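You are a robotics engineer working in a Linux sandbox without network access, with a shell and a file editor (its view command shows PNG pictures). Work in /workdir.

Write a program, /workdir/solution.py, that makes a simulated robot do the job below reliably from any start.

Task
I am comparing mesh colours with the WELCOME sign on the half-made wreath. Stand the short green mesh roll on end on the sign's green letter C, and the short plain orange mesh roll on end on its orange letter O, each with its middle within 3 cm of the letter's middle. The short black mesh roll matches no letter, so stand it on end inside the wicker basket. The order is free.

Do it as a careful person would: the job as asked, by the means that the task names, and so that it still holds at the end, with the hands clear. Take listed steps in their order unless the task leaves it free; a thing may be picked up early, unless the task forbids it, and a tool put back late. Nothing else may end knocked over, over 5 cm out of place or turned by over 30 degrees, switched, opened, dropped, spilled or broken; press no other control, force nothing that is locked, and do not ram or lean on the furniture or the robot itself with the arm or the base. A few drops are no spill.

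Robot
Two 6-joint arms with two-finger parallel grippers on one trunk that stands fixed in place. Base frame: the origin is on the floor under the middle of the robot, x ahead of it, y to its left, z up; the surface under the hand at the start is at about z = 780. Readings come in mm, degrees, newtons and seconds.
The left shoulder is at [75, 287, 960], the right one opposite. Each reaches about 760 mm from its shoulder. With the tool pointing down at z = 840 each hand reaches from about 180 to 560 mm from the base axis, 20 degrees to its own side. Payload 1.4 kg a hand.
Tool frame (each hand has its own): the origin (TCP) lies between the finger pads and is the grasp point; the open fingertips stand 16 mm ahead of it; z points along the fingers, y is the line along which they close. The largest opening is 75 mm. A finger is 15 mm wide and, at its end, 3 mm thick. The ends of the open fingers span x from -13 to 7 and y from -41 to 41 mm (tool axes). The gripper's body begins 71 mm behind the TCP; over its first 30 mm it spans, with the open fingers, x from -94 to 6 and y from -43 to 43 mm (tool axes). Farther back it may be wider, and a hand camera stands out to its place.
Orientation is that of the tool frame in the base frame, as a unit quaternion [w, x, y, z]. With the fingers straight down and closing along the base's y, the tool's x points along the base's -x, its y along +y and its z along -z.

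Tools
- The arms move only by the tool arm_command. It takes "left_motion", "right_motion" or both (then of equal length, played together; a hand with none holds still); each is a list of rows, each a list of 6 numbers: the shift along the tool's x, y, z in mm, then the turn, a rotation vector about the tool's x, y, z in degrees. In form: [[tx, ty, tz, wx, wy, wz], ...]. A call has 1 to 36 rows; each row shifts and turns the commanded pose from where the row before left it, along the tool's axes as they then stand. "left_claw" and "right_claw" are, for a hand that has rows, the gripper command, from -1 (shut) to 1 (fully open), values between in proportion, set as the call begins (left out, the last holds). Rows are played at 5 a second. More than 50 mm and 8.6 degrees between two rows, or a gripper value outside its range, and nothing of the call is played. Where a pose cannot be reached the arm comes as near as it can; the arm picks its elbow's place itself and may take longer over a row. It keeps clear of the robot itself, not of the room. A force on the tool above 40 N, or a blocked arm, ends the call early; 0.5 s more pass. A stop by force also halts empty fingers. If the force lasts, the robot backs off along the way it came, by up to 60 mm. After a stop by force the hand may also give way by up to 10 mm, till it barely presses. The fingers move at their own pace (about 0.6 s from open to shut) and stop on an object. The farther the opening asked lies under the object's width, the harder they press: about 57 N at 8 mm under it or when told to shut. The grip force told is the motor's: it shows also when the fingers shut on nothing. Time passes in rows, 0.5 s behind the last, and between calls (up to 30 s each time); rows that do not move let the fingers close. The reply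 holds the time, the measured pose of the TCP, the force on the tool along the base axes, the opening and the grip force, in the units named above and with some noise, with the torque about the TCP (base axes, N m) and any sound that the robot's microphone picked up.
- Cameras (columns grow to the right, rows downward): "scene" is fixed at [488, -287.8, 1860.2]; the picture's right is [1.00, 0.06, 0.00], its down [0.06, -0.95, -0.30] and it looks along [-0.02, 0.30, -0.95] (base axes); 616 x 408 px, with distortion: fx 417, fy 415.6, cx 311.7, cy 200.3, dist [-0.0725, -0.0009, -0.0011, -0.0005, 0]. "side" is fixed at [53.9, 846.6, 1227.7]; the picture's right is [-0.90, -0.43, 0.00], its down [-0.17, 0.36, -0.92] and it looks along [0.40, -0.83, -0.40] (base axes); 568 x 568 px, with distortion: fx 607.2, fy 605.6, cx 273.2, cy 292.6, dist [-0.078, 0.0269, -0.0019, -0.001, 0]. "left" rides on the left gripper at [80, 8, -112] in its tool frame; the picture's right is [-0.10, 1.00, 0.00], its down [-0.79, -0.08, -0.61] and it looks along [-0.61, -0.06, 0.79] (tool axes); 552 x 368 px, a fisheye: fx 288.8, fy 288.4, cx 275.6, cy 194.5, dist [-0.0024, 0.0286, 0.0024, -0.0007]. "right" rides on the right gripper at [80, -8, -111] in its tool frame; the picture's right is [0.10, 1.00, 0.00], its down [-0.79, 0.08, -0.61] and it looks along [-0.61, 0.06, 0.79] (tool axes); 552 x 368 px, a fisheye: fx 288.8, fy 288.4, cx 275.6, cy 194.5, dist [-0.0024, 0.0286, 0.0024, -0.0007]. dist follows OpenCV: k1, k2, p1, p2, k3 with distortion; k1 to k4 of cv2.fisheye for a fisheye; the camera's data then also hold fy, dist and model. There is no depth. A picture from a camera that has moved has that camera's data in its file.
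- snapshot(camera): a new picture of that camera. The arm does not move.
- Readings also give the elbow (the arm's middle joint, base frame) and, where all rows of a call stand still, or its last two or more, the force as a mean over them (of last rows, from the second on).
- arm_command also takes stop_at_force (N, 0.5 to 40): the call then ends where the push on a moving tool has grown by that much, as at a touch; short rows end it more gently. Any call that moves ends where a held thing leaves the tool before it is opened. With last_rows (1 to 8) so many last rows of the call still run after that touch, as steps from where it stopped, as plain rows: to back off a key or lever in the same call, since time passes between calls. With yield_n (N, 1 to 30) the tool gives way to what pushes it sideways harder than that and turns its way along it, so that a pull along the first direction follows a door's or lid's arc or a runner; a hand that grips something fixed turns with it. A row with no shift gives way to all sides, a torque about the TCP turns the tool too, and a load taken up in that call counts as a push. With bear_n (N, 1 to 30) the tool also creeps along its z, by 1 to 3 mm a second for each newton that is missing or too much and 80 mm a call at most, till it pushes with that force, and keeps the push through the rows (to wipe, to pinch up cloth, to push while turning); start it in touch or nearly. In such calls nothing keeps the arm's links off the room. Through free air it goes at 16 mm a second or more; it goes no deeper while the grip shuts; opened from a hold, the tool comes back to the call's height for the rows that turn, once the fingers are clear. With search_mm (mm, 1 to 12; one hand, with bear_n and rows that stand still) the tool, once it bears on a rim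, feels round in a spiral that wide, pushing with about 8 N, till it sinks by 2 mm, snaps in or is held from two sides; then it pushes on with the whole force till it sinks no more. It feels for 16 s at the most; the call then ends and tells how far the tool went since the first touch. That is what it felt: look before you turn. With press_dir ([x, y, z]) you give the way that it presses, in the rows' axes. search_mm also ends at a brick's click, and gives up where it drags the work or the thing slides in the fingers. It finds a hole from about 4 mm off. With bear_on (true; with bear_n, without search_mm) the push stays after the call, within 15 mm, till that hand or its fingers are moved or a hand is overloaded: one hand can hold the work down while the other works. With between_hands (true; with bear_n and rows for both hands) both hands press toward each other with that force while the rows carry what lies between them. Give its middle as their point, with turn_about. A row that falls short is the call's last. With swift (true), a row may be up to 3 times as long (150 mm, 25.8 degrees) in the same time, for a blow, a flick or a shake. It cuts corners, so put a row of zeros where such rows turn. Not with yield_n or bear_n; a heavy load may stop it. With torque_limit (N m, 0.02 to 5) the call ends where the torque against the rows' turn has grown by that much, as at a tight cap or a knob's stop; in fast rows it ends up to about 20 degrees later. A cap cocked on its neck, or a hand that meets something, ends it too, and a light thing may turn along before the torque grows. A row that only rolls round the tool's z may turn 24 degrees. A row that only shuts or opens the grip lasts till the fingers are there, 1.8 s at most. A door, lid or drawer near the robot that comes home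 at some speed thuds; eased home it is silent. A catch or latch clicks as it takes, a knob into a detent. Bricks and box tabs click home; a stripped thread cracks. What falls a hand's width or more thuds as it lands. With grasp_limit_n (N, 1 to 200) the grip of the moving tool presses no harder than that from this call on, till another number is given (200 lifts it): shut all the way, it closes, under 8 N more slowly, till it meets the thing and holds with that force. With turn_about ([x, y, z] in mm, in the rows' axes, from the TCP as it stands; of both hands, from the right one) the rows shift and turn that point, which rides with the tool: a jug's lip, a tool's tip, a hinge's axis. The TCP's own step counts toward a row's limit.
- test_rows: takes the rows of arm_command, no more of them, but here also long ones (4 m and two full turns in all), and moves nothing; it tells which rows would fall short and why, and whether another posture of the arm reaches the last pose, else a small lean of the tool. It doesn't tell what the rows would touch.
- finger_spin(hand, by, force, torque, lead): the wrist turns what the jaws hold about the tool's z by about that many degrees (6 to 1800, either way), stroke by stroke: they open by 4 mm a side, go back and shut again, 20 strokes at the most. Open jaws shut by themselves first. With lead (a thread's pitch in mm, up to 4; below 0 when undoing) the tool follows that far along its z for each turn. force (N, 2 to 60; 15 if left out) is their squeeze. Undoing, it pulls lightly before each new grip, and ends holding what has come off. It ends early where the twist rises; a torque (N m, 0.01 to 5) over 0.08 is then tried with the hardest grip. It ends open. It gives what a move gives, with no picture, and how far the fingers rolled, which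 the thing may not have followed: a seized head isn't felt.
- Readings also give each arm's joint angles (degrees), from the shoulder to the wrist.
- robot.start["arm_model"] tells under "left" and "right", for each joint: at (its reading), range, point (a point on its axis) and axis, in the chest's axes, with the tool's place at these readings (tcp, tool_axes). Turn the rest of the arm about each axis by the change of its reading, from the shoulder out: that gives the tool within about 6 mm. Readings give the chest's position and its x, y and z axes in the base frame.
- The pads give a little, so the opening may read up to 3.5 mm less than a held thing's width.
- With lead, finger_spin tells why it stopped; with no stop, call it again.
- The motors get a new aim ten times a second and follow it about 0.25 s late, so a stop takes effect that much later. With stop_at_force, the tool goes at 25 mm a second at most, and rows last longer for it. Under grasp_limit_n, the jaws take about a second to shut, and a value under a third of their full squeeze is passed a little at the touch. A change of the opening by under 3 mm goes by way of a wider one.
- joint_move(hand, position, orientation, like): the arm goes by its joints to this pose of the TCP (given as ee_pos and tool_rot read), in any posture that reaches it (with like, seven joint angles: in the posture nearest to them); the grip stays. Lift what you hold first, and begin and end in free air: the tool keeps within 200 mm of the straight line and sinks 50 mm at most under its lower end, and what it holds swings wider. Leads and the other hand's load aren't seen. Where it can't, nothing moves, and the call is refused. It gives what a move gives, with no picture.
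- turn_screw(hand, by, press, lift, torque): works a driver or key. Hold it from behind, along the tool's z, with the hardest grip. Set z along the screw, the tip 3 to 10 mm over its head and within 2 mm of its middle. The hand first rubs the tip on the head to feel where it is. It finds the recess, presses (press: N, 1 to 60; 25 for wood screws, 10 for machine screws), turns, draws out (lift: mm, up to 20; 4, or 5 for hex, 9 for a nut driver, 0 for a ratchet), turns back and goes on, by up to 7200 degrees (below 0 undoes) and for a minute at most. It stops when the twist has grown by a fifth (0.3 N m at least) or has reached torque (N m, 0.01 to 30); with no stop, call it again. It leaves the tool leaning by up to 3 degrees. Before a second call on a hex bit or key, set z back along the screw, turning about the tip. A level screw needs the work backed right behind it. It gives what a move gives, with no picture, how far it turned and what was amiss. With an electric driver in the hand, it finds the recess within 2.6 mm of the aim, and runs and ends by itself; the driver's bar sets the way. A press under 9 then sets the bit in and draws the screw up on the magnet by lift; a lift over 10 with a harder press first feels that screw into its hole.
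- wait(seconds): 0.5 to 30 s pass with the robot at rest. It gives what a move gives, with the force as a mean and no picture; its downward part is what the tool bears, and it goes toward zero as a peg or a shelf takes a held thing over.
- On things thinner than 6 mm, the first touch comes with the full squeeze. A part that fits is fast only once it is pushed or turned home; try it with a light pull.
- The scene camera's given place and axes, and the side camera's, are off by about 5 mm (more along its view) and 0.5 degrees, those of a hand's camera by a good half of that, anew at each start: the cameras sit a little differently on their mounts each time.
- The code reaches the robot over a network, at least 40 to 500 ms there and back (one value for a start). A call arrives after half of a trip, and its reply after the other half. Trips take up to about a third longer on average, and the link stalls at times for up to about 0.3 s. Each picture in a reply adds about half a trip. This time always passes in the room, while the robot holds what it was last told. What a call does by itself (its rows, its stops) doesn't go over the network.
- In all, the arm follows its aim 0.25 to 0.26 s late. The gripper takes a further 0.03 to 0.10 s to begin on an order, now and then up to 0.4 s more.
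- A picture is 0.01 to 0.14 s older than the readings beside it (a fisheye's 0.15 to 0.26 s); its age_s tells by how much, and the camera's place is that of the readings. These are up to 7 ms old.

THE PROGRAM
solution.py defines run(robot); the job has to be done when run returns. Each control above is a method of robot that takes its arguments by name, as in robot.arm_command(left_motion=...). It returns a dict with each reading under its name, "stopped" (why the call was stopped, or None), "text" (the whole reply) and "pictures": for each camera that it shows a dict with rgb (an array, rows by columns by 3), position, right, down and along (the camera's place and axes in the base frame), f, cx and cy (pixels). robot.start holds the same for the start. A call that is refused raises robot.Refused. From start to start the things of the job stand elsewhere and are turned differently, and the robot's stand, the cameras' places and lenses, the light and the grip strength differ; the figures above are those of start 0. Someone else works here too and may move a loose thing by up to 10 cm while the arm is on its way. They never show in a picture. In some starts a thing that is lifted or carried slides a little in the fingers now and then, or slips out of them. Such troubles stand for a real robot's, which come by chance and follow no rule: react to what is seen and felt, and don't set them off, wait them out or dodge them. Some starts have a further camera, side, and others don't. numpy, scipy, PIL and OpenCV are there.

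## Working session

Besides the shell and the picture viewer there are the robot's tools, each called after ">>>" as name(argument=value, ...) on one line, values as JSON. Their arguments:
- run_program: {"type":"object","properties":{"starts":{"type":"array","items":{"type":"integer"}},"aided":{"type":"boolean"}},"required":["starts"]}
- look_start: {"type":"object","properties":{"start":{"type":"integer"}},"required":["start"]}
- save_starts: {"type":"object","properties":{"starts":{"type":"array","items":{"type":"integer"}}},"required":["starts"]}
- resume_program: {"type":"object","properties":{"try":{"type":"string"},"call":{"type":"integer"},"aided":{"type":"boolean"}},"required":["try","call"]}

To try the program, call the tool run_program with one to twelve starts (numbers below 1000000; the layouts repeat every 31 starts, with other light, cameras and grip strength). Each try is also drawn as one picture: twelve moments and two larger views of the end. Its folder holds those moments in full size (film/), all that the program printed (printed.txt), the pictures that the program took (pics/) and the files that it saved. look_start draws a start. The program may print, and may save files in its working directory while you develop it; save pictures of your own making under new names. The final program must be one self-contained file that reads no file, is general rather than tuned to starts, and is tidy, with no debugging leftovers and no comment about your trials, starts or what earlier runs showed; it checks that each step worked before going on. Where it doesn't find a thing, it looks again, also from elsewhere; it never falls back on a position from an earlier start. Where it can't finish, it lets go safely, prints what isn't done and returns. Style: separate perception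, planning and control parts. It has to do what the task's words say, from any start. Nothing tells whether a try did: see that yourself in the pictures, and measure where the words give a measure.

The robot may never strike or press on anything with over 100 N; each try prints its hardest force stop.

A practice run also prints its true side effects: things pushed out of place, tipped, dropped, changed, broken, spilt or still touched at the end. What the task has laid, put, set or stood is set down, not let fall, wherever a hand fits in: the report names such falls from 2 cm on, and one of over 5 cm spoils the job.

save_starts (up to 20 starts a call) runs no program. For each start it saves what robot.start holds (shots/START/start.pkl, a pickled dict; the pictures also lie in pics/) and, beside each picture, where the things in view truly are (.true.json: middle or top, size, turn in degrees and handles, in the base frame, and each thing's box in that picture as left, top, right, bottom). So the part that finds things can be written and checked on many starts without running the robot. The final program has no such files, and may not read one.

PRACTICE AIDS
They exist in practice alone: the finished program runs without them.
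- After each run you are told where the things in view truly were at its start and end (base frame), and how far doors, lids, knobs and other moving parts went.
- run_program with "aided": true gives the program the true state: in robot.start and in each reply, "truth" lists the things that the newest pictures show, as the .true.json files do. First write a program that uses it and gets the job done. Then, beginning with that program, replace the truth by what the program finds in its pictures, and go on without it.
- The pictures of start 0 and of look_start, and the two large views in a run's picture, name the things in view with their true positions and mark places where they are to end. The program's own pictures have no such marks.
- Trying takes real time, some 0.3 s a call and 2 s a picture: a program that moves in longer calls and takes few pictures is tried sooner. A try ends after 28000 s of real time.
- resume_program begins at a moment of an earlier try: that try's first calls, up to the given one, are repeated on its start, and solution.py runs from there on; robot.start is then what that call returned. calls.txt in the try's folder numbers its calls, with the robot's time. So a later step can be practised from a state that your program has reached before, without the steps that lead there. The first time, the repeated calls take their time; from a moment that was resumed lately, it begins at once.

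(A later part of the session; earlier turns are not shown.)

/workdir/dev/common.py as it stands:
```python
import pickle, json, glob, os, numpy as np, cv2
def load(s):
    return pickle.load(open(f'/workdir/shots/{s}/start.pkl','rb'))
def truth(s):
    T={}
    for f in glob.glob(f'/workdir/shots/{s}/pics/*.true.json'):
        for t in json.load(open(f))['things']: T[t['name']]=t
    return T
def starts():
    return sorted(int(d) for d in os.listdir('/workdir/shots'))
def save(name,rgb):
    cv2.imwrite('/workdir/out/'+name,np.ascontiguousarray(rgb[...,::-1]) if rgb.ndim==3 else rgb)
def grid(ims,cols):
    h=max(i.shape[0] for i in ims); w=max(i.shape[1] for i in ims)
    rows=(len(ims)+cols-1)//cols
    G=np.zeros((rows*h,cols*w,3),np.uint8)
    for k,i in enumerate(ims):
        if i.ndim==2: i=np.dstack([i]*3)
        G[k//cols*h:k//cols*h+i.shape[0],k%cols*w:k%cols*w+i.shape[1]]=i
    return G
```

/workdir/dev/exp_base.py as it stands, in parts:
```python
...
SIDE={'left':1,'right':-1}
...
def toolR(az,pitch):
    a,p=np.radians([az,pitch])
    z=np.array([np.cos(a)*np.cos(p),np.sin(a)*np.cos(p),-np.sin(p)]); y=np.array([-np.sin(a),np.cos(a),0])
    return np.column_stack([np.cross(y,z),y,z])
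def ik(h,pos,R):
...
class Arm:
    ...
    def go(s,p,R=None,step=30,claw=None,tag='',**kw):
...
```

```bash
cd /workdir; ls runs/003_start0 runs/003_start0/*/; cut -c1-260 runs/003_start0/printed.txt | head -120; head -5 runs/003_start0/calls.txt | cut -c1-200
```

```text
runs/003_start0:
calls.txt
film
film.png
log.pkl
pics
printed.txt
solution.py

runs/003_start0/film/:
00_0s.png
01_7s.png
02_13s.png
03_19s.png
04_24s.png
05_25s.png
06_31s.png
07_36s.png
08_41s.png
09_47s.png
10_47s.png
11_48s.png

runs/003_start0/pics/:
000_left.json
000_left.png
000_right.json
000_right.png
000_scene.json
000_scene.png
000_side.json
000_side.png
008_right.json
008_right.png
009_side.json
009_side.png
012_right.json
012_right.png
015_right.json
015_right.png
018_right.json
018_right.png
019_side.json
019_side.png
022_right.json
022_right.png
023_side.json
023_side.png
024_scene.json
024_scene.png
040_right.json
040_right.png
041_side.json
041_side.png
046_right.json
046_right.png
047_scene.json
047_scene.png
['Refused', 'start']
[{'name': 'narrow black mesh roll', 'centre': [447.0, -10.0, 850.0], 'size': [55.0, 55.0, 140.0], 'yaw': -52.0, 'tilt': 0, 'foot_top_z': [780.0, 920.0]}, {'name': 'basket', 'top': [383.0, 313.0, 788.0], 'size': [202.0, 142.0], 'yaw': 109.0}, {'name': 'narrow g
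up right t 0.8 cmd [ 305.8 -300.3 1064.6] err [ -0.8  -0.3 -30.5] [-0.  -0.3 -0.1] F [-0.2, 0.2, -0.6] w 75.1 0.0 q [-0.4, 4.5, 0.0, 87.5, 87.7, 89.6, -0.2] ik [-0.3  6.9  0.  77.7 95.4 89.5 -0.2] None []
time_s: 0.8
left_ee_pos: [260.4, 76.3, 1025.0]
left_tool_rot: [-0.001, 0.002, 1.0, -0.005]
left_contact_force: [0.4, 0.8, 0.0]
left_moment: [0.03, 0.0, 0.02]
left_gripper_width: 75.1
left_grasp_force: 0.1
left_joint angles: [42.2, 13.8, 0.0, 78.9, 87.1, 89.5, 42.0]
left_elbow: [120.9, 243.9, 1216.2]
right_ee_pos: [305.0, -300.6, 1034.1]
right_tool_rot: [0.003, 0.002, 1.0, 0.004]
right_contact_force: [-0.2, 0.2, -0.6]
right_moment: [0.01, -0.01, -0.03]
right_gripper_width: 75.1
right_grasp_force: 0.0
right_joint angles: [-0.4, 4.5, 0.0, 87.5, 87.7, 89.6, -0.2]
right_elbow: [101.0, -300.1, 1222.9]
right hand out of reach, approached as far as the arm can: row 1 (row 1: joint 4 at its end (1 is at the shoulder); short by 12.0 mm and 0.0 degrees)
right joints allow a turn about the tool's z of: [120.0, -120.0]
chest position: [0.0, 0.0, 960.0]
chest axes: [[1.0, 0.0, 0.0], [0.0, 1.0, 0.0], [0.0, 0.0, 1.0]]
dict_keys(['stopped', 'text', 'time_s', 'left_ee_pos', 'left_tool_rot', 'left_contact_force', 'left_moment', 'left_gripper_width', 'left_grasp_force', 'left_joint angles', 'left_elbow', 'right_ee_pos', 'right_tool_rot', 'right_contact_force', 'right_moment', '
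still right t 2.1 cmd [ 305.8 -300.3 1064.6] err [ -0.8   0.  -30.5] [-0.  -0.2 -0. ] F [-1.9, -0.1, -2.1] w 75.1 0.1 q [-0.3, 4.6, 0.0, 87.5, 87.7, 89.6, -0.2] ik [-0.3  6.9  0.  77.7 95.4 89.5 -0.2] None []
still right t 3.4 cmd [ 305.8 -300.3 1064.6] err [ -0.8   0.  -30.5] [-0.  -0.3 -0. ] F [-2.8, 0.0, -1.6] w 75.1 0.2 q [-0.3, 4.6, 0.0, 87.5, 87.7, 89.6, -0.2] ik [-0.3  6.9  0.  77.7 95.4 89.5 -0.2] None []
level right t 6.7 cmd [ 400. -304. 1065.] err [  1.    0.8 -27.5] [-0.3 -0.6  0. ] F [1.0, 0.3, 1.5] w 75.1 0.1 q [-0.8, -36.0, 0.0, 152.1, -16.6, 89.3, -0.4] ik [ -1.2 -37.4   0.  145.6  -8.2  88.8  -0.2] None []
lower right t 8.6 cmd [ 400. -304.  960.] err [  3.  -1. -28.] [-0.2 -0.6 -0.1] F [-0.7, 1.7, 2.8] w 75.1 0.0 q [-1.4, -12.3, 0.0, 169.7, -58.1, 88.7, -0.5] ik [ -1.2 -23.9   0.  165.9 -42.1  88.8  -0.2] None []
pre right t 9.8 cmd [ 400. -304.  895.] err [  2.9  -2.1 -13.5] [-0.2 -0.3 -0.1] F [1.2, 0.6, 4.4] w 75.1 0.1 q [-1.8, 14.3, 0.0, 173.1, -87.8, 88.4, -0.5] ik [ -1.2   5.    0.  173.1 -78.1  88.8  -0.2] None []
taken dict_keys(['stopped', 'text', 'taken', 'truth', 'pictures'])
in right t 12.6 cmd [ 455. -304.  895.] err [ -1.1  -2.8 -14.7] [-0.2 -0.5  0. ] F [-2.6, -1.4, 1.0] w 75.1 0.1 q [-1.5, 19.3, 0.0, 161.4, -81.3, 88.5, -0.5] ik [ -1.   13.1   0.  160.7 -73.8  89.1  -0.2] None []
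shut right t 14.9 cmd [ 455. -304.  895.] err [ -1.   -2.7 -14.9] [-0.2 -0.5  0. ] F [-1.5, -0.9, -0.5] w 54.1 57.0 q [-1.5, 19.4, 0.0, 161.4, -81.2, 88.5, -0.5] ik [ -1.   13.1   0.  160.7 -73.8  89.1  -0.2] None []
time_s: 14.9
left_ee_pos: [260.4, 76.3, 1025.0]
left_tool_rot: [-0.001, 0.002, 1.0, -0.005]
left_contact_force: [0.1, 0.5, -0.1]
left_mean force: [0.11, 0.06, 0.17]
left_moment: [0.01, 0.0, -0.04]
left_gripper_width: 75.1
left_grasp_force: 0.1
left_joint angles: [42.2, 13.8, 0.0, 78.9, 87.1, 89.5, 42.0]
left_elbow: [120.9, 243.9, 1216.2]
right_ee_pos: [454.0, -306.7, 880.1]
right_tool_rot: [0.646, -0.001, 0.763, -0.001]
right_contact_force: [-1.5, -0.9, -0.5]
right_mean force: [-2.0, -1.18, 0.48]
right_moment: [0.01, -0.11, 0.05]
right_gripper_width: 54.1
right_grasp_force: 57.0
right_joint angles: [-1.5, 19.4, 0.0, 161.4, -81.2, 88.5, -0.5]
right_elbow: [167.0, -303.0, 1209.0]
right joints allow a turn about the tool's z of: [60.0, -60.0]
chest position: [0.0, 0.0, 960.0]
chest axes: [[1.0, 0.0, 0.0], [0.0, 1.0, 0.0], [0.0, 0.0, 1.0]]
shut2 right t 16.1 cmd [ 455. -304.  895.] err [ -1.   -2.7 -14.9] [-0.2 -0.5  0. ] F [-1.2, -0.8, 0.7] w 54.1 56.9 q [-1.5, 19.4, 0.0, 161.4, -81.2, 88.5, -0.5] ik [ -1.   13.1   0.  160.7 -73.8  89.1  -0.2] None []
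{'name': 'narrow orange mesh roll', 'centre': [461.0, -306.0, 851.0], 'size': [55.0, 55.0, 140.0], 'yaw': 127.0, 'tilt': 2, 'foot_top_z': [780.0, 922.0]}
lift right t 18.7 cmd [ 455. -304.  950.] err [ -2.6   0.4 -23. ] [-0.2  1.2  0.1] F [-0.3, -0.7, -3.7] w 54.1 56.8 q [-0.9, 0.4, 0.0, 158.7, -57.9, 89.0, -0.5] ik [ -1.   -4.8   0.  156.8 -51.9  89.1  -0.2] None []
{'name': 'narrow orange mesh roll', 'centre': [458.0, -303.0, 896.0], 'size': [55.0, 55.0, 140.0], 'yaw': 127.0, 'tilt': 2, 'foot_top_z': [824.0, 967.0]}
over right t 24.1 cmd [ 758. -102.  950.] err [  0.   -3.9 -14. ] [ 0.2  0.3 -0.6] F [-7.1, -3.1, 0.4] w 54.1 55.6 q [15.6, 61.4, 0.0, 57.1, -18.3, 90.2, 0.4] ik [ 15.8  60.7   0.   55.5 -16.2  90.   -0. ] None []
{'name': 'narrow orange mesh roll', 'centre': [766.0, -104.0, 903.0], 'size': [55.0, 55.0, 140.0], 'yaw': 141.0, 'tilt': 3, 'foot_top_z': [831.0, 975.0]}
down right t 26.6 cmd [ 758. -102.  945.] err [  0.1  -3.2 -15.7] [ 0.2  0.8 -0.6] F [-5.5, -1.4, 0.6] w 54.1 55.6 q [15.6, 62.2, 0.0, 56.8, -18.3, 90.2, 0.4] ik [ 15.8  61.    0.   56.  -17.   90.   -0. ] None []
{'name': 'narrow orange mesh roll', 'centre': [766.0, -103.0, 896.0], 'size': [55.0, 55.0, 140.0], 'yaw': 141.0, 'tilt': 3, 'foot_top_z': [824.0, 968.0]} {'name': 'welcome sign', 'centre': [763.0, -28.0, 801.0], 'size': [477.0, 151.0, 3.0], 'yaw': -84.0, 'tilt
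down right t 27.9 cmd [ 758. -102.  941.] err [  0.5  -3.4 -13.2] [ 0.2  0.7 -0.6] F [-3.7, -2.0, 1.3] w 54.1 55.3 q [15.6, 62.4, 0.0, 56.8, -18.6, 90.2, 0.4] ik [ 15.8  61.3   0.   56.3 -17.6  90.   -0. ] None []
{'name': 'narrow orange mesh roll', 'centre': [766.0, -103.0, 895.0], 'size': [55.0, 55.0, 140.0], 'yaw': 141.0, 'tilt': 3, 'foot_top_z': [823.0, 967.0]} {'name': 'welcome sign', 'centre': [763.0, -28.0, 801.0], 'size': [477.0, 151.0, 3.0], 'yaw': -84.0, 'tilt
down right t 29.2 cmd [ 758. -102.  937.] err [ 1.  -2.9 -9.6] [ 0.2  0.3 -0.5] F [-0.1, -0.6, 0.6] w 54.1 54.9 q [15.6, 62.6, 0.0, 56.9, -19.2, 90.2, 0.4] ik [ 15.8  61.7   0.   56.6 -18.3  90.   -0. ] None []
{'name': 'narrow orange mesh roll', 'centre': [767.0, -103.0, 895.0], 'size': [55.0, 55.0, 140.0], 'yaw': 141.0, 'tilt': 3, 'foot_top_z': [823.0, 967.0]} {'name': 'welcome sign', 'centre': [763.0, -28.0, 801.0], 'size': [477.0, 151.0, 3.0], 'yaw': -84.0, 'tilt
down right t 30.5 cmd [ 758. -102.  933.] err [ 1.3 -2.6 -9.1] [ 0.2  0.3 -0.5] F [0.0, 0.5, 1.9] w 54.1 55.7 q [15.6, 62.9, 0.0, 56.9, -19.6, 90.2, 0.4] ik [ 15.8  62.    0.   56.9 -18.9  90.   -0. ] None []
{'name': 'narrow orange mesh roll', 'centre': [767.0, -103.0, 891.0], 'size': [55.0, 55.0, 140.0], 'yaw': 141.0, 'tilt': 3, 'foot_top_z': [819.0, 963.0]} {'name': 'welcome sign', 'centre': [763.0, -28.0, 801.0], 'size': [477.0, 151.0, 3.0], 'yaw': -84.0, 'tilt
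down right t 31.8 cmd [ 758. -102.  929.] err [  1.5  -2.  -10.8] [ 0.3  0.5 -0.6] F [-0.3, -0.3, 2.0] w 54.1 55.6 q [15.7, 63.6, 0.0, 57.0, -20.1, 90.2, 0.4] ik [ 15.8  62.3   0.   57.2 -19.5  90.   -0. ] None []
{'name': 'narrow orange mesh roll', 'centre': [767.0, -102.0, 885.0], 'size': [55.0, 55.0, 140.0], 'yaw': 141.0, 'tilt': 3, 'foot_top_z': [813.0, 957.0]} {'name': 'welcome sign', 'centre': [763.0, -28.0, 801.0], 'size': [477.0, 151.0, 3.0], 'yaw': -84.0, 'tilt
down right t 33.1 cmd [ 758. -102.  925.] err [  0.4  -2.4 -12. ] [ 0.2  0.6 -0.5] F [0.4, 0.4, 1.1] w 54.1 55.0 q [15.7, 63.7, 0.0, 57.7, -21.0, 90.2, 0.4] ik [ 15.8  62.7   0.   57.5 -20.1  90.   -0. ] None []
{'name': 'narrow orange mesh roll', 'centre': [766.0, -103.0, 880.0], 'size': [55.0, 55.0, 140.0], 'yaw': 141.0, 'tilt': 3, 'foot_top_z': [808.0, 952.0]} {'name': 'welcome sign', 'centre': [763.0, -28.0, 801.0], 'size': [477.0, 151.0, 3.0], 'yaw': -84.0, 'tilt
down right t 34.4 cmd [ 758. -102.  921.] err [  0.8  -2.6 -11.1] [ 0.2  0.3 -0.5] F [-0.1, 0.0, 1.4] w 54.1 55.4 q [15.7, 64.1, 0.0, 57.9, -21.6, 90.2, 0.4] ik [ 15.8  63.    0.   57.7 -20.7  90.   -0. ] None []
{'name': 'narrow orange mesh roll', 'centre': [766.0, -102.0, 877.0], 'size': [55.0, 55.0, 140.0], 'yaw': 141.0, 'tilt': 3, 'foot_top_z': [805.0, 949.0]} {'name': 'welcome sign', 'centre': [763.0, -28.0, 801.0], 'size': [477.0, 151.0, 3.0], 'yaw': -84.0, 'tilt
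down right t 35.7 cmd [ 758. -102.  917.] err [  1.3  -2.5 -10.3] [ 0.2  0.3 -0.5] F [-2.8, -1.5, 1.7] w 54.1 55.4 q [15.7, 64.6, 0.0, 57.9, -22.3, 90.2, 0.4] ik [ 15.8  63.4   0.   57.9 -21.3  90.   -0. ] None []
{'name': 'narrow orange mesh roll', 'centre': [767.0, -102.0, 874.0], 'size': [55.0, 55.0, 140.0], 'yaw': 141.0, 'tilt': 3, 'foot_top_z': [802.0, 946.0]} {'name': 'welcome sign', 'centre': [763.0, -28.0, 801.0], 'size': [477.0, 151.0, 3.0], 'yaw': -84.0, 'tilt
down right t 37.0 cmd [ 758. -102.  913.] err [ 2.1 -2.1 -6.3] [ 0.5 -0.2 -0.5] F [-0.9, -0.7, 2.3] w 54.1 55.5 q [15.7, 64.8, 0.0, 57.9, -23.0, 90.2, 0.4] ik [ 15.8  63.8   0.   58.1 -21.9  90.   -0. ] None []
{'name': 'narrow orange mesh roll', 'centre': [768.0, -102.0, 874.0], 'size': [55.0, 55.0, 140.0], 'yaw': 141.0, 'tilt': 3, 'foot_top_z': [802.0, 946.0]} {'name': 'welcome sign', 'centre': [763.0, -28.0, 801.0], 'size': [477.0, 151.0, 3.0], 'yaw': -84.0, 'tilt
down right t 38.2 cmd [ 758. -102.  909.] err [ 2.9 -1.6 -2.6] [ 0.3 -0.7 -0.4] F [-2.3, -1.4, 2.0] w 54.1 55.5 q [15.7, 65.1, 0.0, 57.9, -23.8, 90.1, 0.2] ik [ 15.8  64.2   0.   58.3 -22.5  90.   -0. ] None []
{'name': 'narrow orange mesh roll', 'centre': [769.0, -101.0, 874.0], 'size': [55.0, 55.0, 140.0], 'yaw': 142.0, 'tilt': 3, 'foot_top_z': [802.0, 946.0]} {'name': 'welcome sign', 'centre': [763.0, -28.0, 801.0], 'size': [477.0, 151.0, 3.0], 'yaw': -84.0, 'tilt
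down right t 39.5 cmd [ 758. -102.  905.] err [ 4.2 -1.4  1.2] [ 0.6 -1.5 -0.2] F [-1.2, -1.0, 2.4] w 54.1 55.8 q [15.7, 65.5, 0.0, 57.9, -25.0, 90.1, 0.1] ik [ 15.8  64.6   0.   58.5 -23.   90.   -0. ] None []
{'name': 'narrow orange mesh roll', 'centre': [771.0, -101.0, 874.0], 'size': [55.0, 55.0, 140.0], 'yaw': 142.0, 'tilt': 4, 'foot_top_z': [802.0, 946.0]} {'name': 'welcome sign', 'centre': [763.0, -28.0, 801.0], 'size': [477.0, 151.0, 3.0], 'yaw': -84.0, 'tilt
down right t 40.8 cmd [ 758. -102.  901.] err [ 4.9 -1.2  5.1] [ 0.7 -2.  -0.2] F [-2.0, -1.2, 2.7] w 54.1 55.3 q [15.7, 65.7, 0.0, 57.9, -25.8, 90.1, 0.1] ik [ 15.8  65.    0.   58.6 -23.6  90.   -0. ] None []
{'name': 'narrow orange mesh roll', 'centre': [772.0, -101.0, 875.0], 'size': [55.0, 55.0, 140.0], 'yaw': 142.0, 'tilt': 4, 'foot_top_z': [803.0, 947.0]} {'name': 'welcome sign', 'centre': [763.0, -28.0, 801.0], 'size': [477.0, 151.0, 3.0], 'yaw': -84.0, 'tilt
open right t 42.8 cmd [ 758. -102.  901.] err [ 4.  -1.4 -3.9] [ 0.5 -1.3 -0.1] F [-2.4, -1.4, 2.0] w 71.1 0.1 q [15.6, 66.5, 0.0, 57.9, -25.8, 89.9, 0.1] ik [ 15.8  65.    0.   58.6 -23.6  90.   -0. ] None []
open right t 44.1 cmd [ 758. -102.  901.] err [ 4.  -1.4 -4. ] [ 0.5 -1.3 -0.1] F [-0.9, -0.1, 0.4] w 71.1 0.1 q [15.6, 66.5, 0.0, 57.9, -25.8, 89.9, 0.1] ik [ 15.8  65.    0.   58.6 -23.6  90.   -0. ] None []
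{'name': 'narrow orange mesh roll', 'centre': [775.0, -95.0, 873.0], 'size': [55.0, 55.0, 140.0], 'yaw': 142.0, 'tilt': 0, 'foot_top_z': [803.0, 943.0]}
back right t 47.0 cmd [ 690.7 -121.1  921. ] err [  0.4  -1.2 -25.7] [-0.2  1.2 -0.1] F [5.0, 2.0, -1.9] w 71.1 0.2 q [15.7, 49.9, 0.0, 89.0, -37.7, 90.0, 0.1] ik [ 15.8  47.    0.   88.9 -35.9  90.   -0. ] None []
{'name': 'narrow orange mesh roll', 'centre': [775.0, -95.0, 873.0], 'size': [55.0, 55.0, 140.0], 'yaw': 142.0, 'tilt': 0, 'foot_top_z': [803.0, 943.0]}
1 0.8 s arm_command
2 2.1 s arm_command
3 3.4 s arm_command
4 6.7 s arm_command
5 8.6 s arm_command
```

View /workdir/runs/003_start0/film.png

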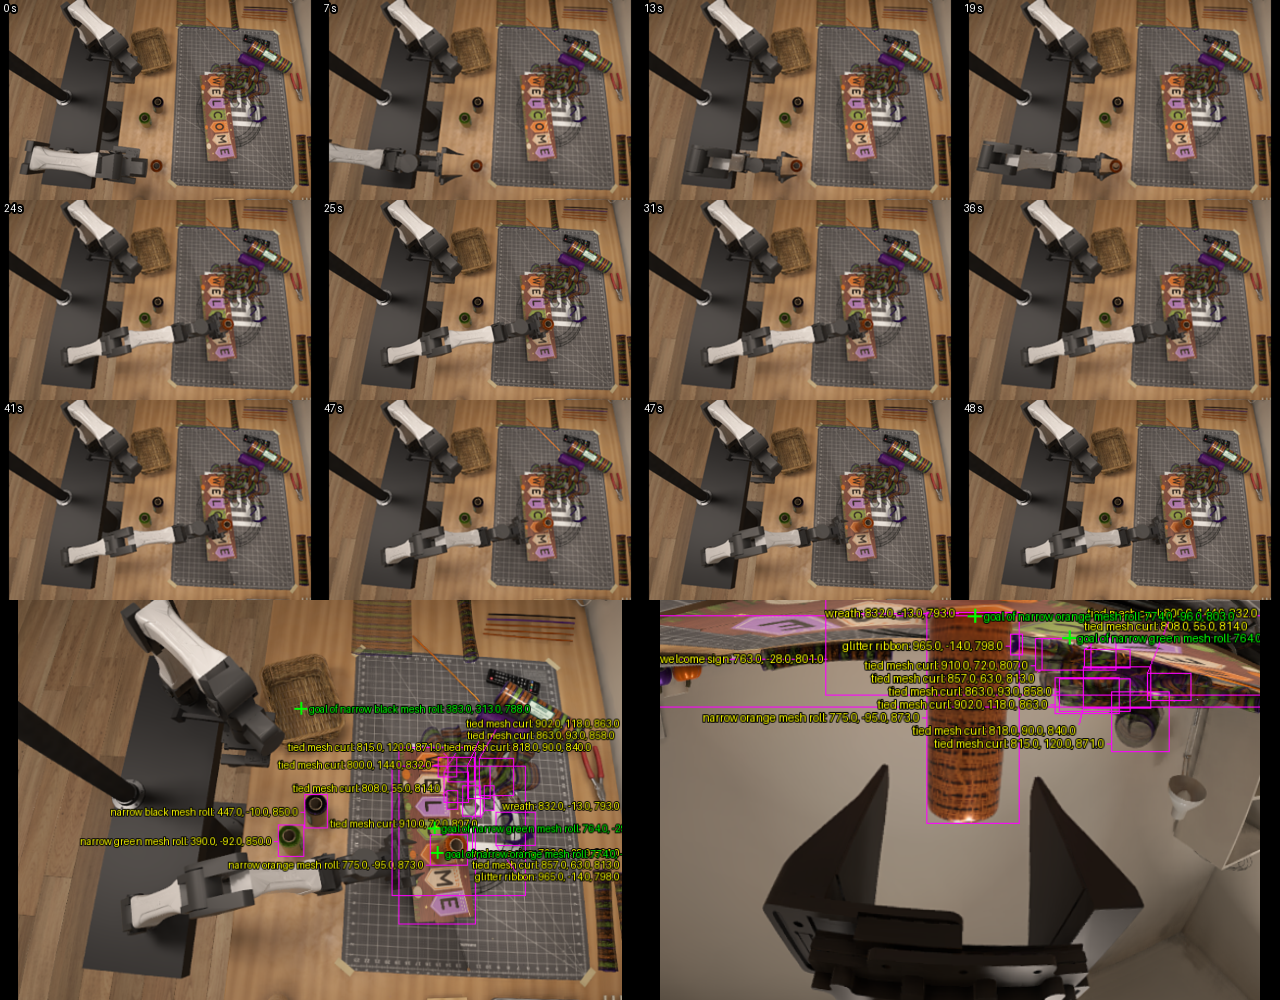

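```bash
cd /workdir/dev; python3 -c "
from common import *
L=pickle.load(open('../runs/003_start0/log.pkl','rb'))
ims=[];im2=[]
for r in L[1:]:
  for c,p in r['pictures'].items():
    i=p['rgb'].copy()
    if c=='right': i=i[::-1,::-1].copy()
    cv2.putText(i,r['tag'],(5,25),0,0.9,(255,255,0),2); (ims if c=='right' else im2).append(i)
save('a.png',np.vstack([cv2.resize(grid(ims,3),(1704,757)),grid([i for i in im2 if i.shape[0]>500][1:],3)]))
" 
```

```text
(no output)
```

View /workdir/out/a.png

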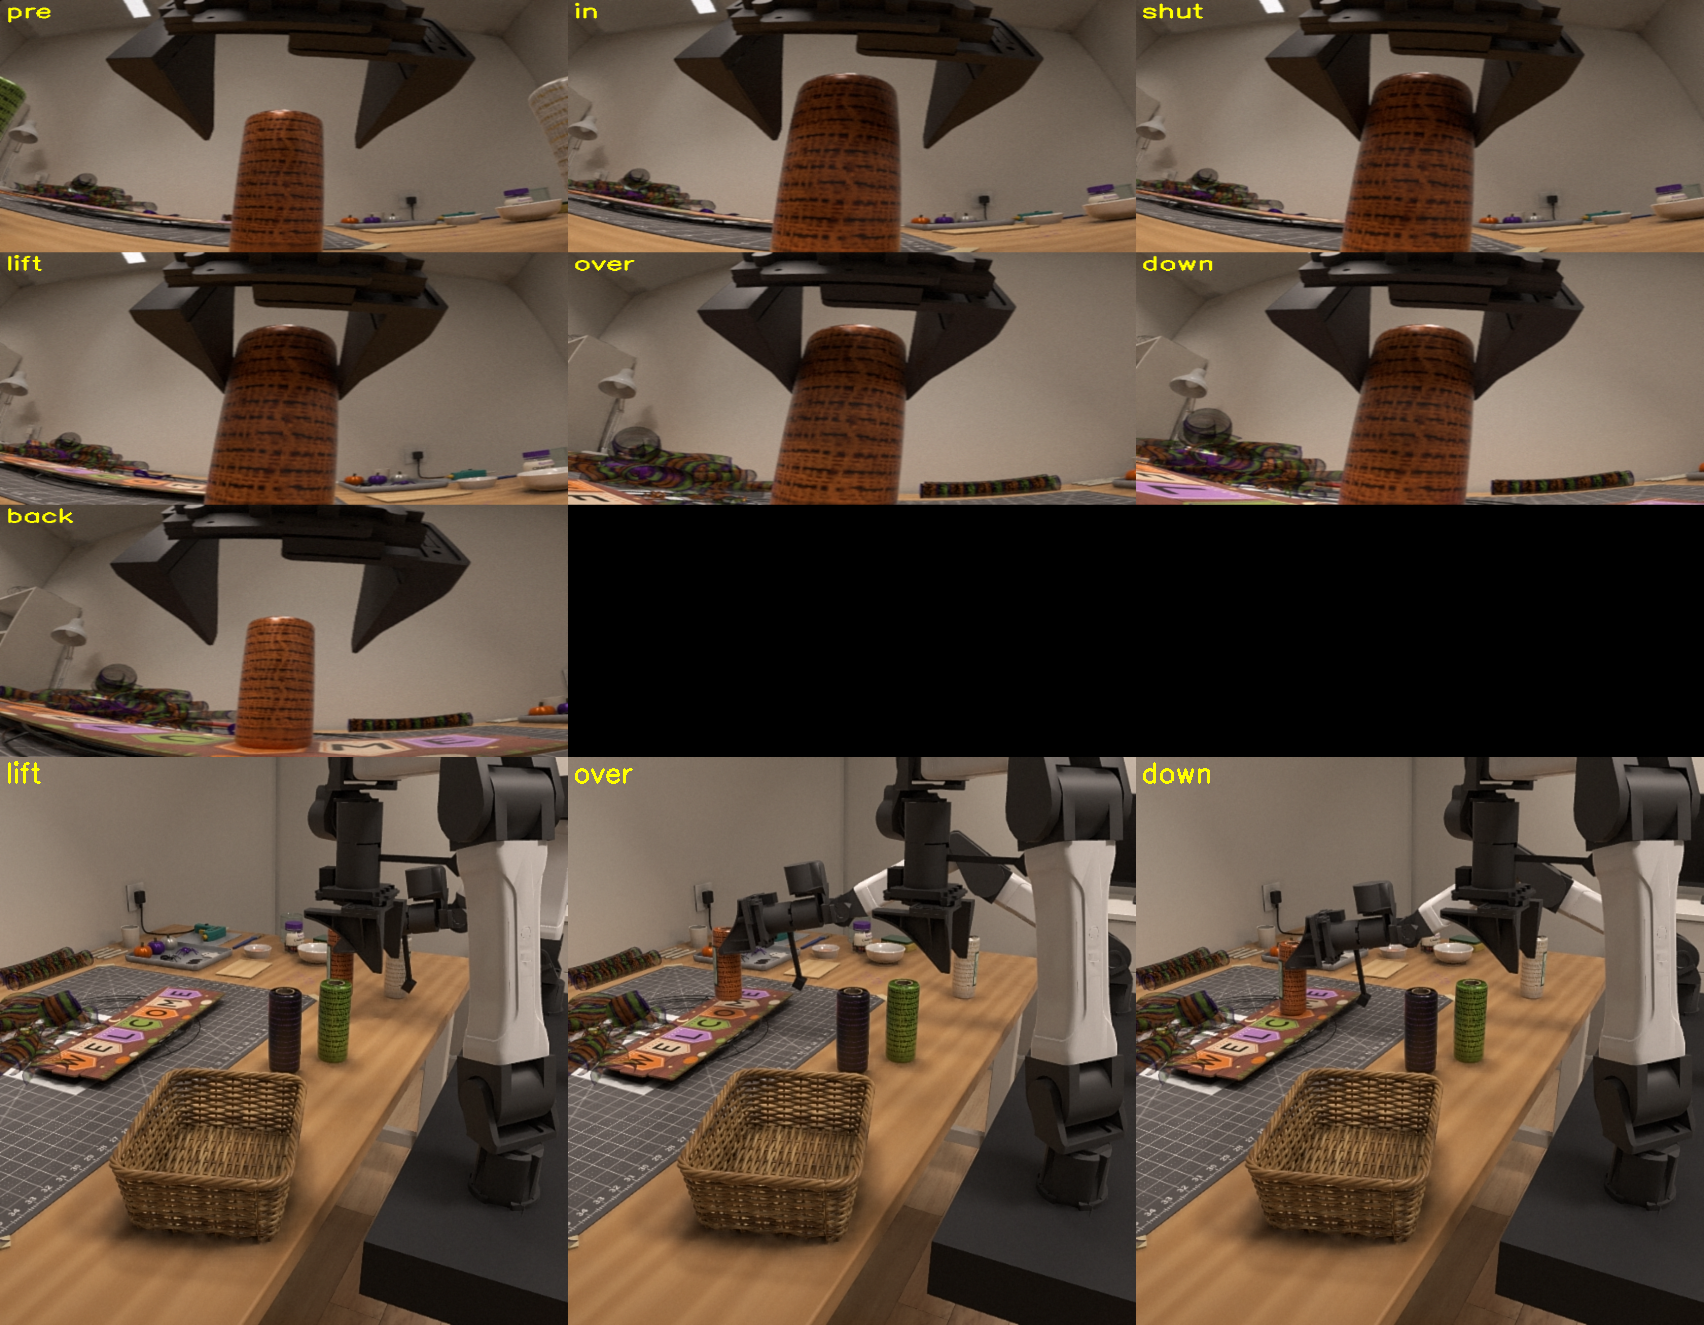

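```bash
cd /workdir/dev; cat > geo.py <<'E'
from common import *
from scipy.spatial.transform import Rotation as Rot
np.set_printoptions(precision=1,suppress=True,linewidth=200)
def project(p,X):
    d=np.asarray(X,float)-p['position']; x,y,z=d@p['right'],d@p['down'],d@p['along']
    k=p['dist']
    if p['model']=='fisheye':
        r=np.hypot(x,y)+1e-9; t=np.arctan2(r,z); t2=t*t
        s=t*(1+t2*(k[0]+t2*(k[1]+t2*(k[2]+t2*k[3]))))/r; u,v=x*s,y*s
    else:
        x,y=x/z,y/z; r2=x*x+y*y; s=1+r2*(k[0]+r2*(k[1]+r2*k[4]))
        u=x*s+2*k[2]*x*y+k[3]*(r2+2*x*x); v=y*s+k[2]*(r2+2*y*y)+2*k[3]*x*y
    return np.stack([p['f']*u+p['cx'],p['fy']*v+p['cy']],-1)
def ortho(p,z,xr,yr,res):
    xs=np.arange(xr[1],xr[0],-res); ys=np.arange(yr[1],yr[0],-res)
    X,Y=np.meshgrid(xs,ys,indexing='ij')
    uv=project(p,np.stack([X,Y,np.full(X.shape,z)],-1)).astype(np.float32)
    return cv2.remap(p['rgb'],uv[...,0],uv[...,1],cv2.INTER_CUBIC)
def plane(p,o,a,b,ar,br,res):
    A,B=np.meshgrid(np.arange(*ar,res),np.arange(*br,res))
    uv=project(p,o+A[...,None]*a+B[...,None]*b).astype(np.float32)
    im=cv2.remap(p['rgb'],uv[...,0],uv[...,1],cv2.INTER_CUBIC)
    im=(255*(im/255.)**0.55).astype(np.uint8)
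    for t in range(-1000,1001,50):
        if ar[0]<=t<ar[1]: x=int((t-ar[0])/res); cv2.line(im,(x,0),(x,9999),(0,255,255),1); cv2.putText(im,str(t),(x+2,12),0,0.4,(255,255,0),1)
        if br[0]<=t<br[1]: y=int((t-br[0])/res); cv2.line(im,(0,y),(9999,y),(0,255,255),1); cv2.putText(im,str(t),(2,y-2),0,0.4,(255,255,0),1)
    return im
def quat2R(q): return Rot.from_quat([q[1],q[2],q[3],q[0]]).as_matrix()
E
python3 -c "
from geo import *
ims=[]
for s,c,h,ax in [(0,'side','left',0),(25,'side','left',0),(21,'side','left',0),(5,'side','left',1),(29,'side','left',1),(15,'side','left',1)]:
    S=load(s);R=quat2R(S[h+'_tool_rot']);o=np.array(S[h+'_ee_pos'])
    if ax==1:o=o-44*R[:,0]
    ims.append(plane(S['pictures'][c],o,R[:,ax],R[:,2],(-160,160),(-290,40),0.6))
save('a.png',grid(ims,3))
"
```

```text
(no output)
```

View /workdir/out/a.png

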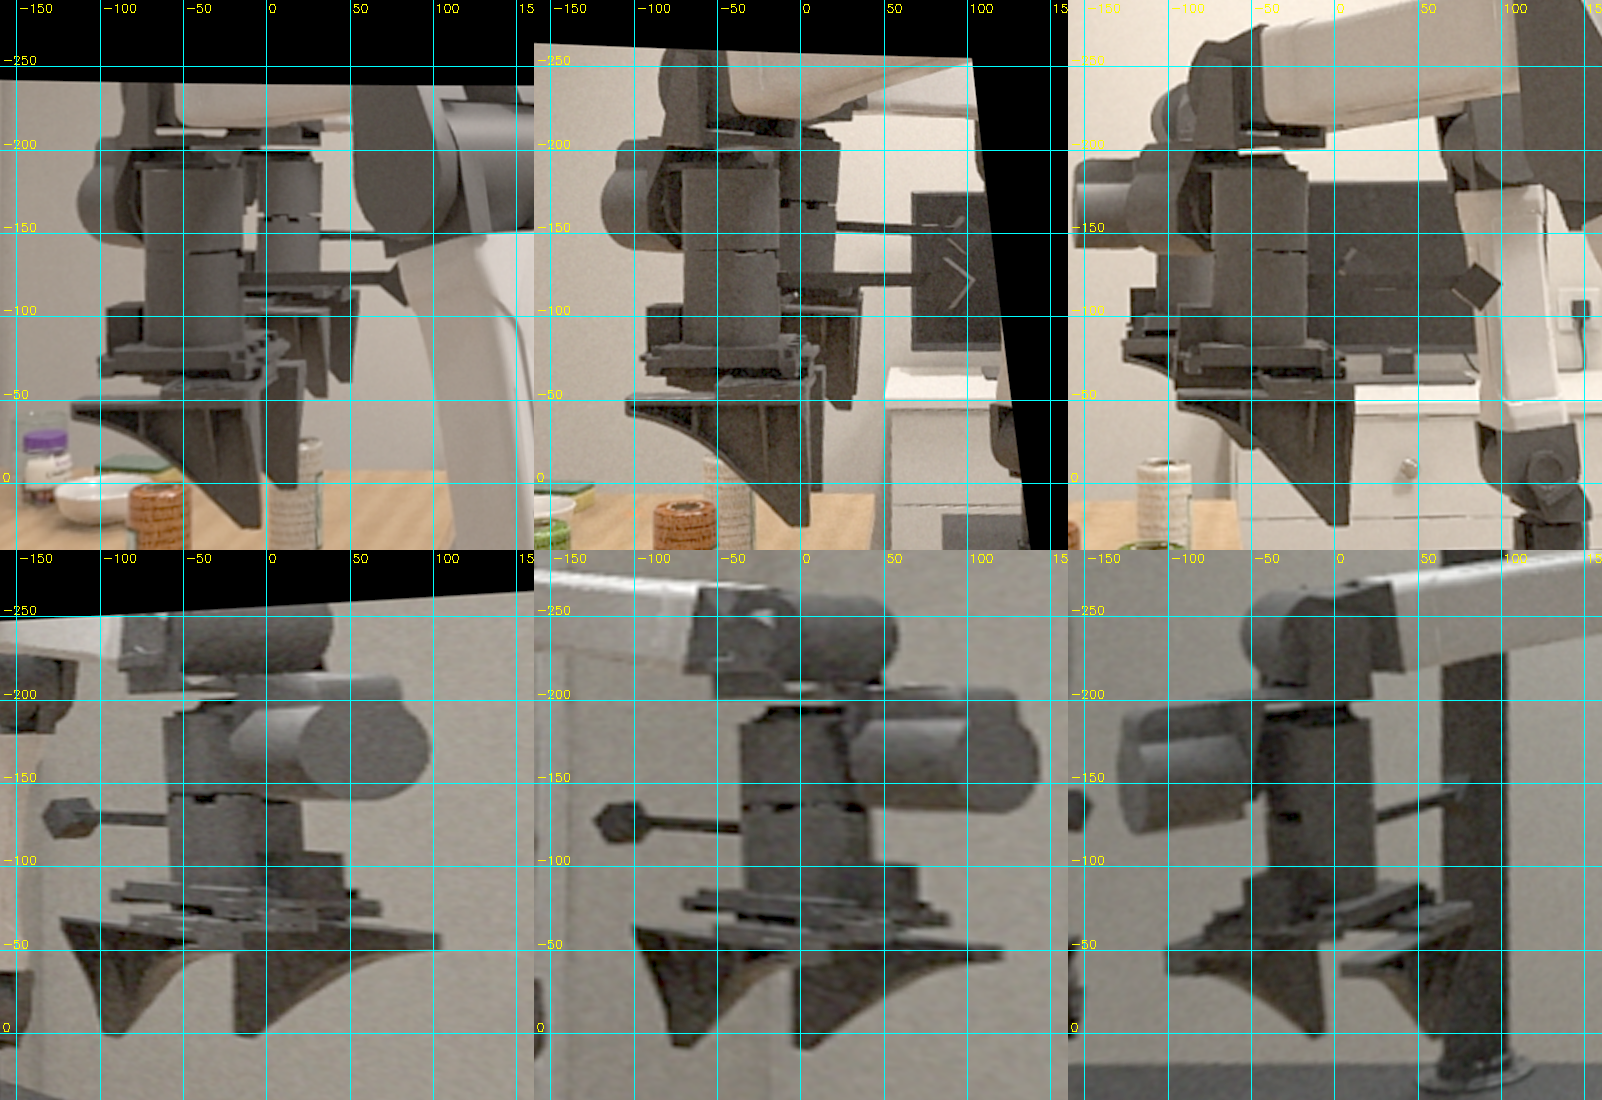

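```bash
cd /workdir/dev; python3 -c "
from geo import *
ims=[]
ex,ey,ez=np.eye(3)
for s in [8,2]:
    ims.append(plane(load(s)['pictures']['scene'],np.array([0,0,893.]),ey,ex,(-450,450),(-250,250),1.1))
for s in [7,18]:
    T=truth(s)['welcome sign'];a=np.radians(T['yaw']);u=np.array([np.cos(a),np.sin(a),0]);v=np.cross(u,ez)
    ims.append(plane(load(s)['pictures']['scene'],np.array(T['centre'])+[0,0,2],u,v,(-270,270),(-120,120),0.66))
for s in [21,22]:
    T=truth(s)['basket'];a=np.radians(T['yaw']);u=np.array([np.cos(a),np.sin(a),0]);v=np.cross(u,ez)
    ims.append(plane(load(s)['pictures']['scene'],np.array(T['top'])+[0,0,78],u,v,(-270,270),(-140,140),0.66))
save('a.png',grid(ims,2))
"
```

```text
(no output)
```

View /workdir/out/a.png

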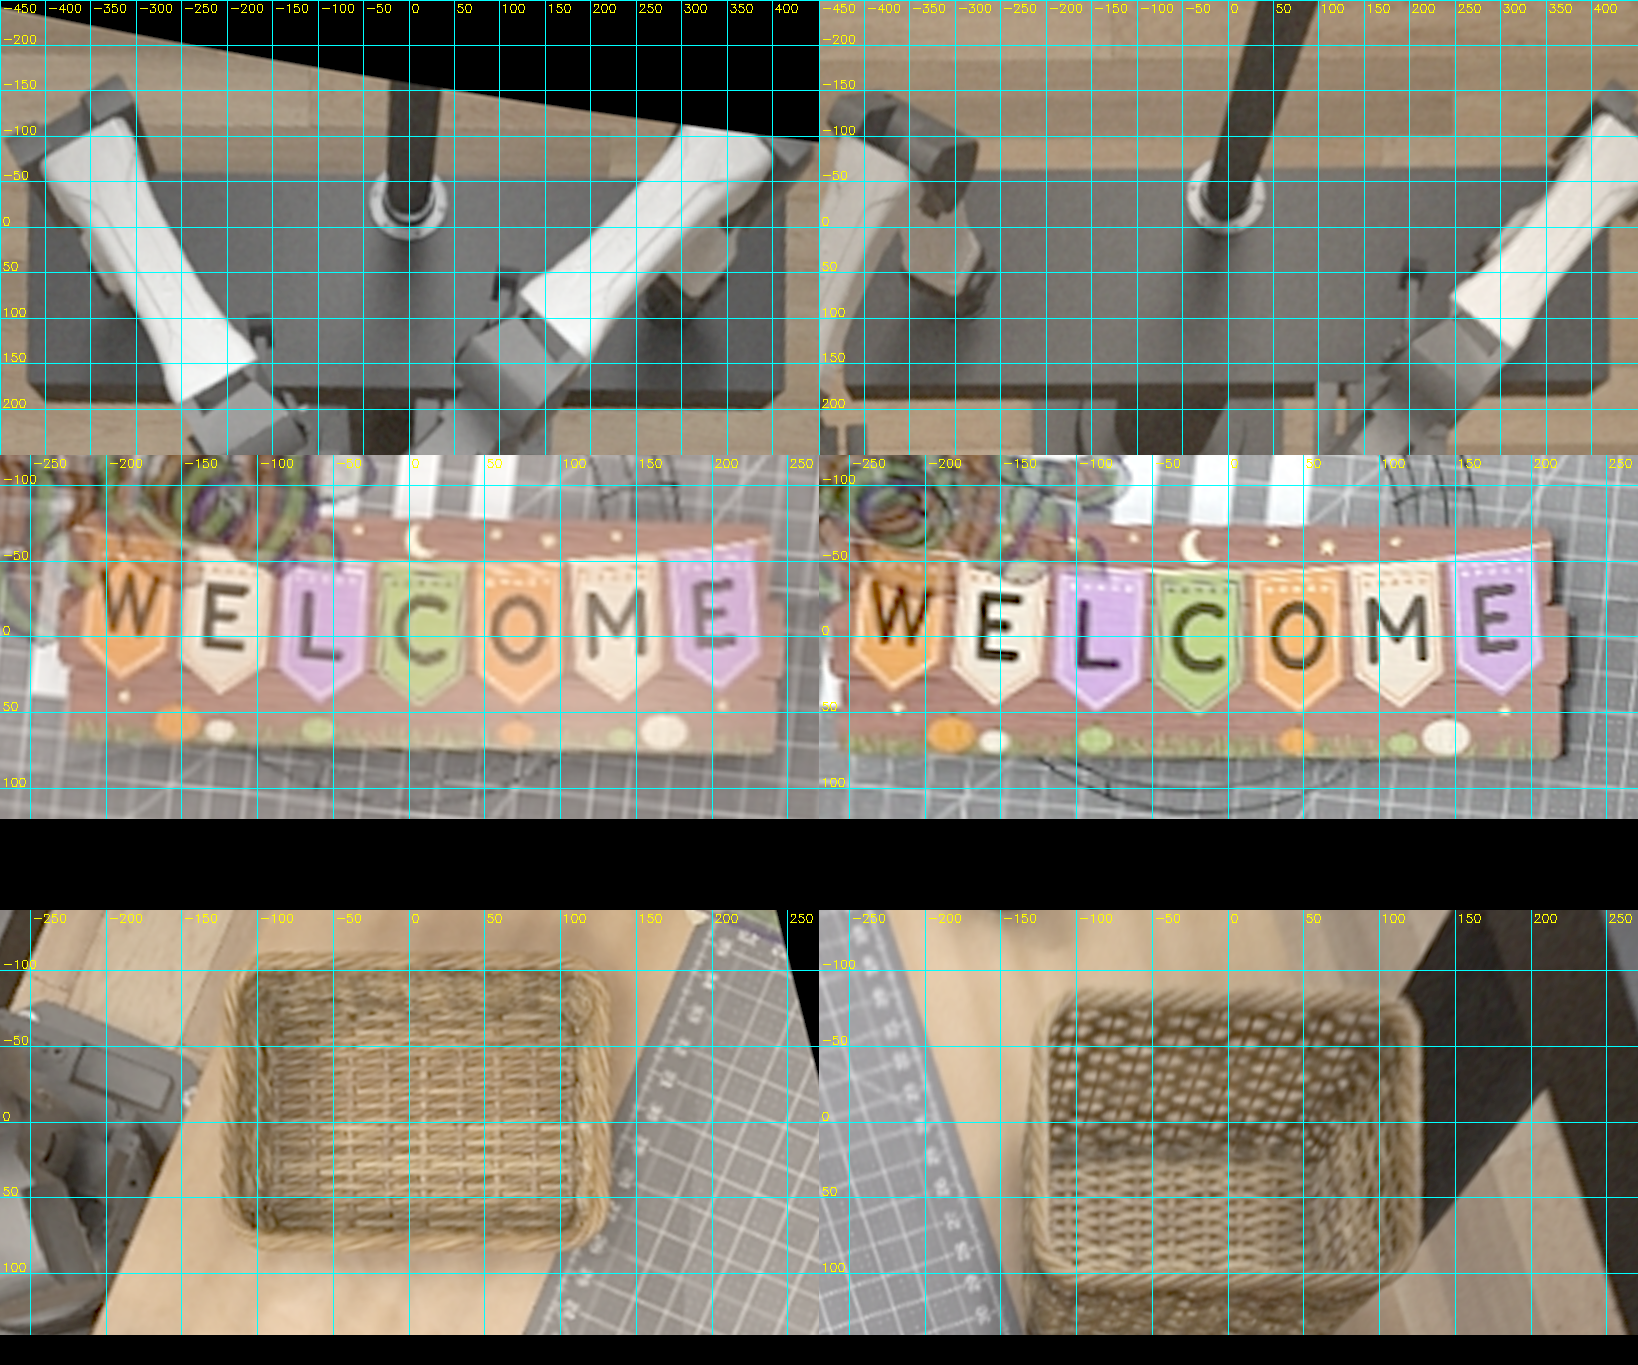

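```bash
cd /workdir; cat dev/exp_base.py > solution.py; cat >> solution.py <<'E'
def run(robot):
    log=[dict(robot.start,tag='start')]
    rng=np.random.default_rng(0)
    def extra(r): return [l for l in r['text'].split('\n') if not l.startswith(('left_','right_','chest','time'))]
    def jm(A,p,R,tag):
        h=A.h;q=Rot.from_matrix(R).as_quat()
        try: r=robot.joint_move(hand=h,position=[float(x) for x in p],orientation=[float(x) for x in (q[3],*q[:3])],like=[float(x) for x in ik(h,np.array(p,float),R)])
        except robot.Refused as e: print('refused',e); return
        A.p=np.array(p,float);A.R=R
        print(tag,r['time_s'],np.array(r[h+'_ee_pos'])-A.p,np.array(r[h+'_joint angles'])-ik(h,A.p,R),r['stopped'],extra(r))
        log.append(dict(r,tag=tag,cmd=(A.p.copy(),A.R.copy()),hand=h))
    try:
      for h in ['right','left']:
        A=Arm(robot,h,log);y=300*SIDE[h]
        jm(A,[450,y,1100],toolR(0,20),'jm')
        A.go(A.p,tag='still')
        jm(A,[450,y,1105],toolR(0,20),'jm')
        jm(A,[600,y,1080],toolR(0,10),'jm')
        jm(A,[600,y,1080],toolR(0,10),'jm')
        A.go(A.p,tag='still')
        r=robot.wait(seconds=5);print('wait',np.array(r[h+'_ee_pos'])-A.p)
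        v=np.array([600,y,1080,0,10.])
        for i in range(30):
            s=[1,0.1,0.1,0.3,0.03][i%5]
            t=np.array([rng.uniform(430,730),y+rng.uniform(-100,100),rng.uniform(1060,1110),rng.uniform(-15,15),rng.uniform(5,15)])
            v=v+s*(t-v)
            A.go(v[:3],toolR(*v[3:]),step=[20,8][i%2],tag='rand')
        A.go([600,y,1080],toolR(0,10),tag='mid')
        for p,R in [([900,y,900],toolR(0,10)),([330,y*.2,890],toolR(-30*SIDE[h],10)),([300,0,890],toolR(-30*SIDE[h],10)),([250,-y*.1,890],toolR(-30*SIDE[h],10))]:
            sp,sR=A.p,A.R
            rows=A.rows(np.array(p,float),R,15);A.p,A.R=sp,sR
            r=robot.test_rows(**{h+'_motion':rows});print(p,len(rows),{k:v for k,v in r.items() if k!='truth'})
    finally:
        pickle.dump(log,open('log.pkl','wb'))
E
```

```text
(no output)
```

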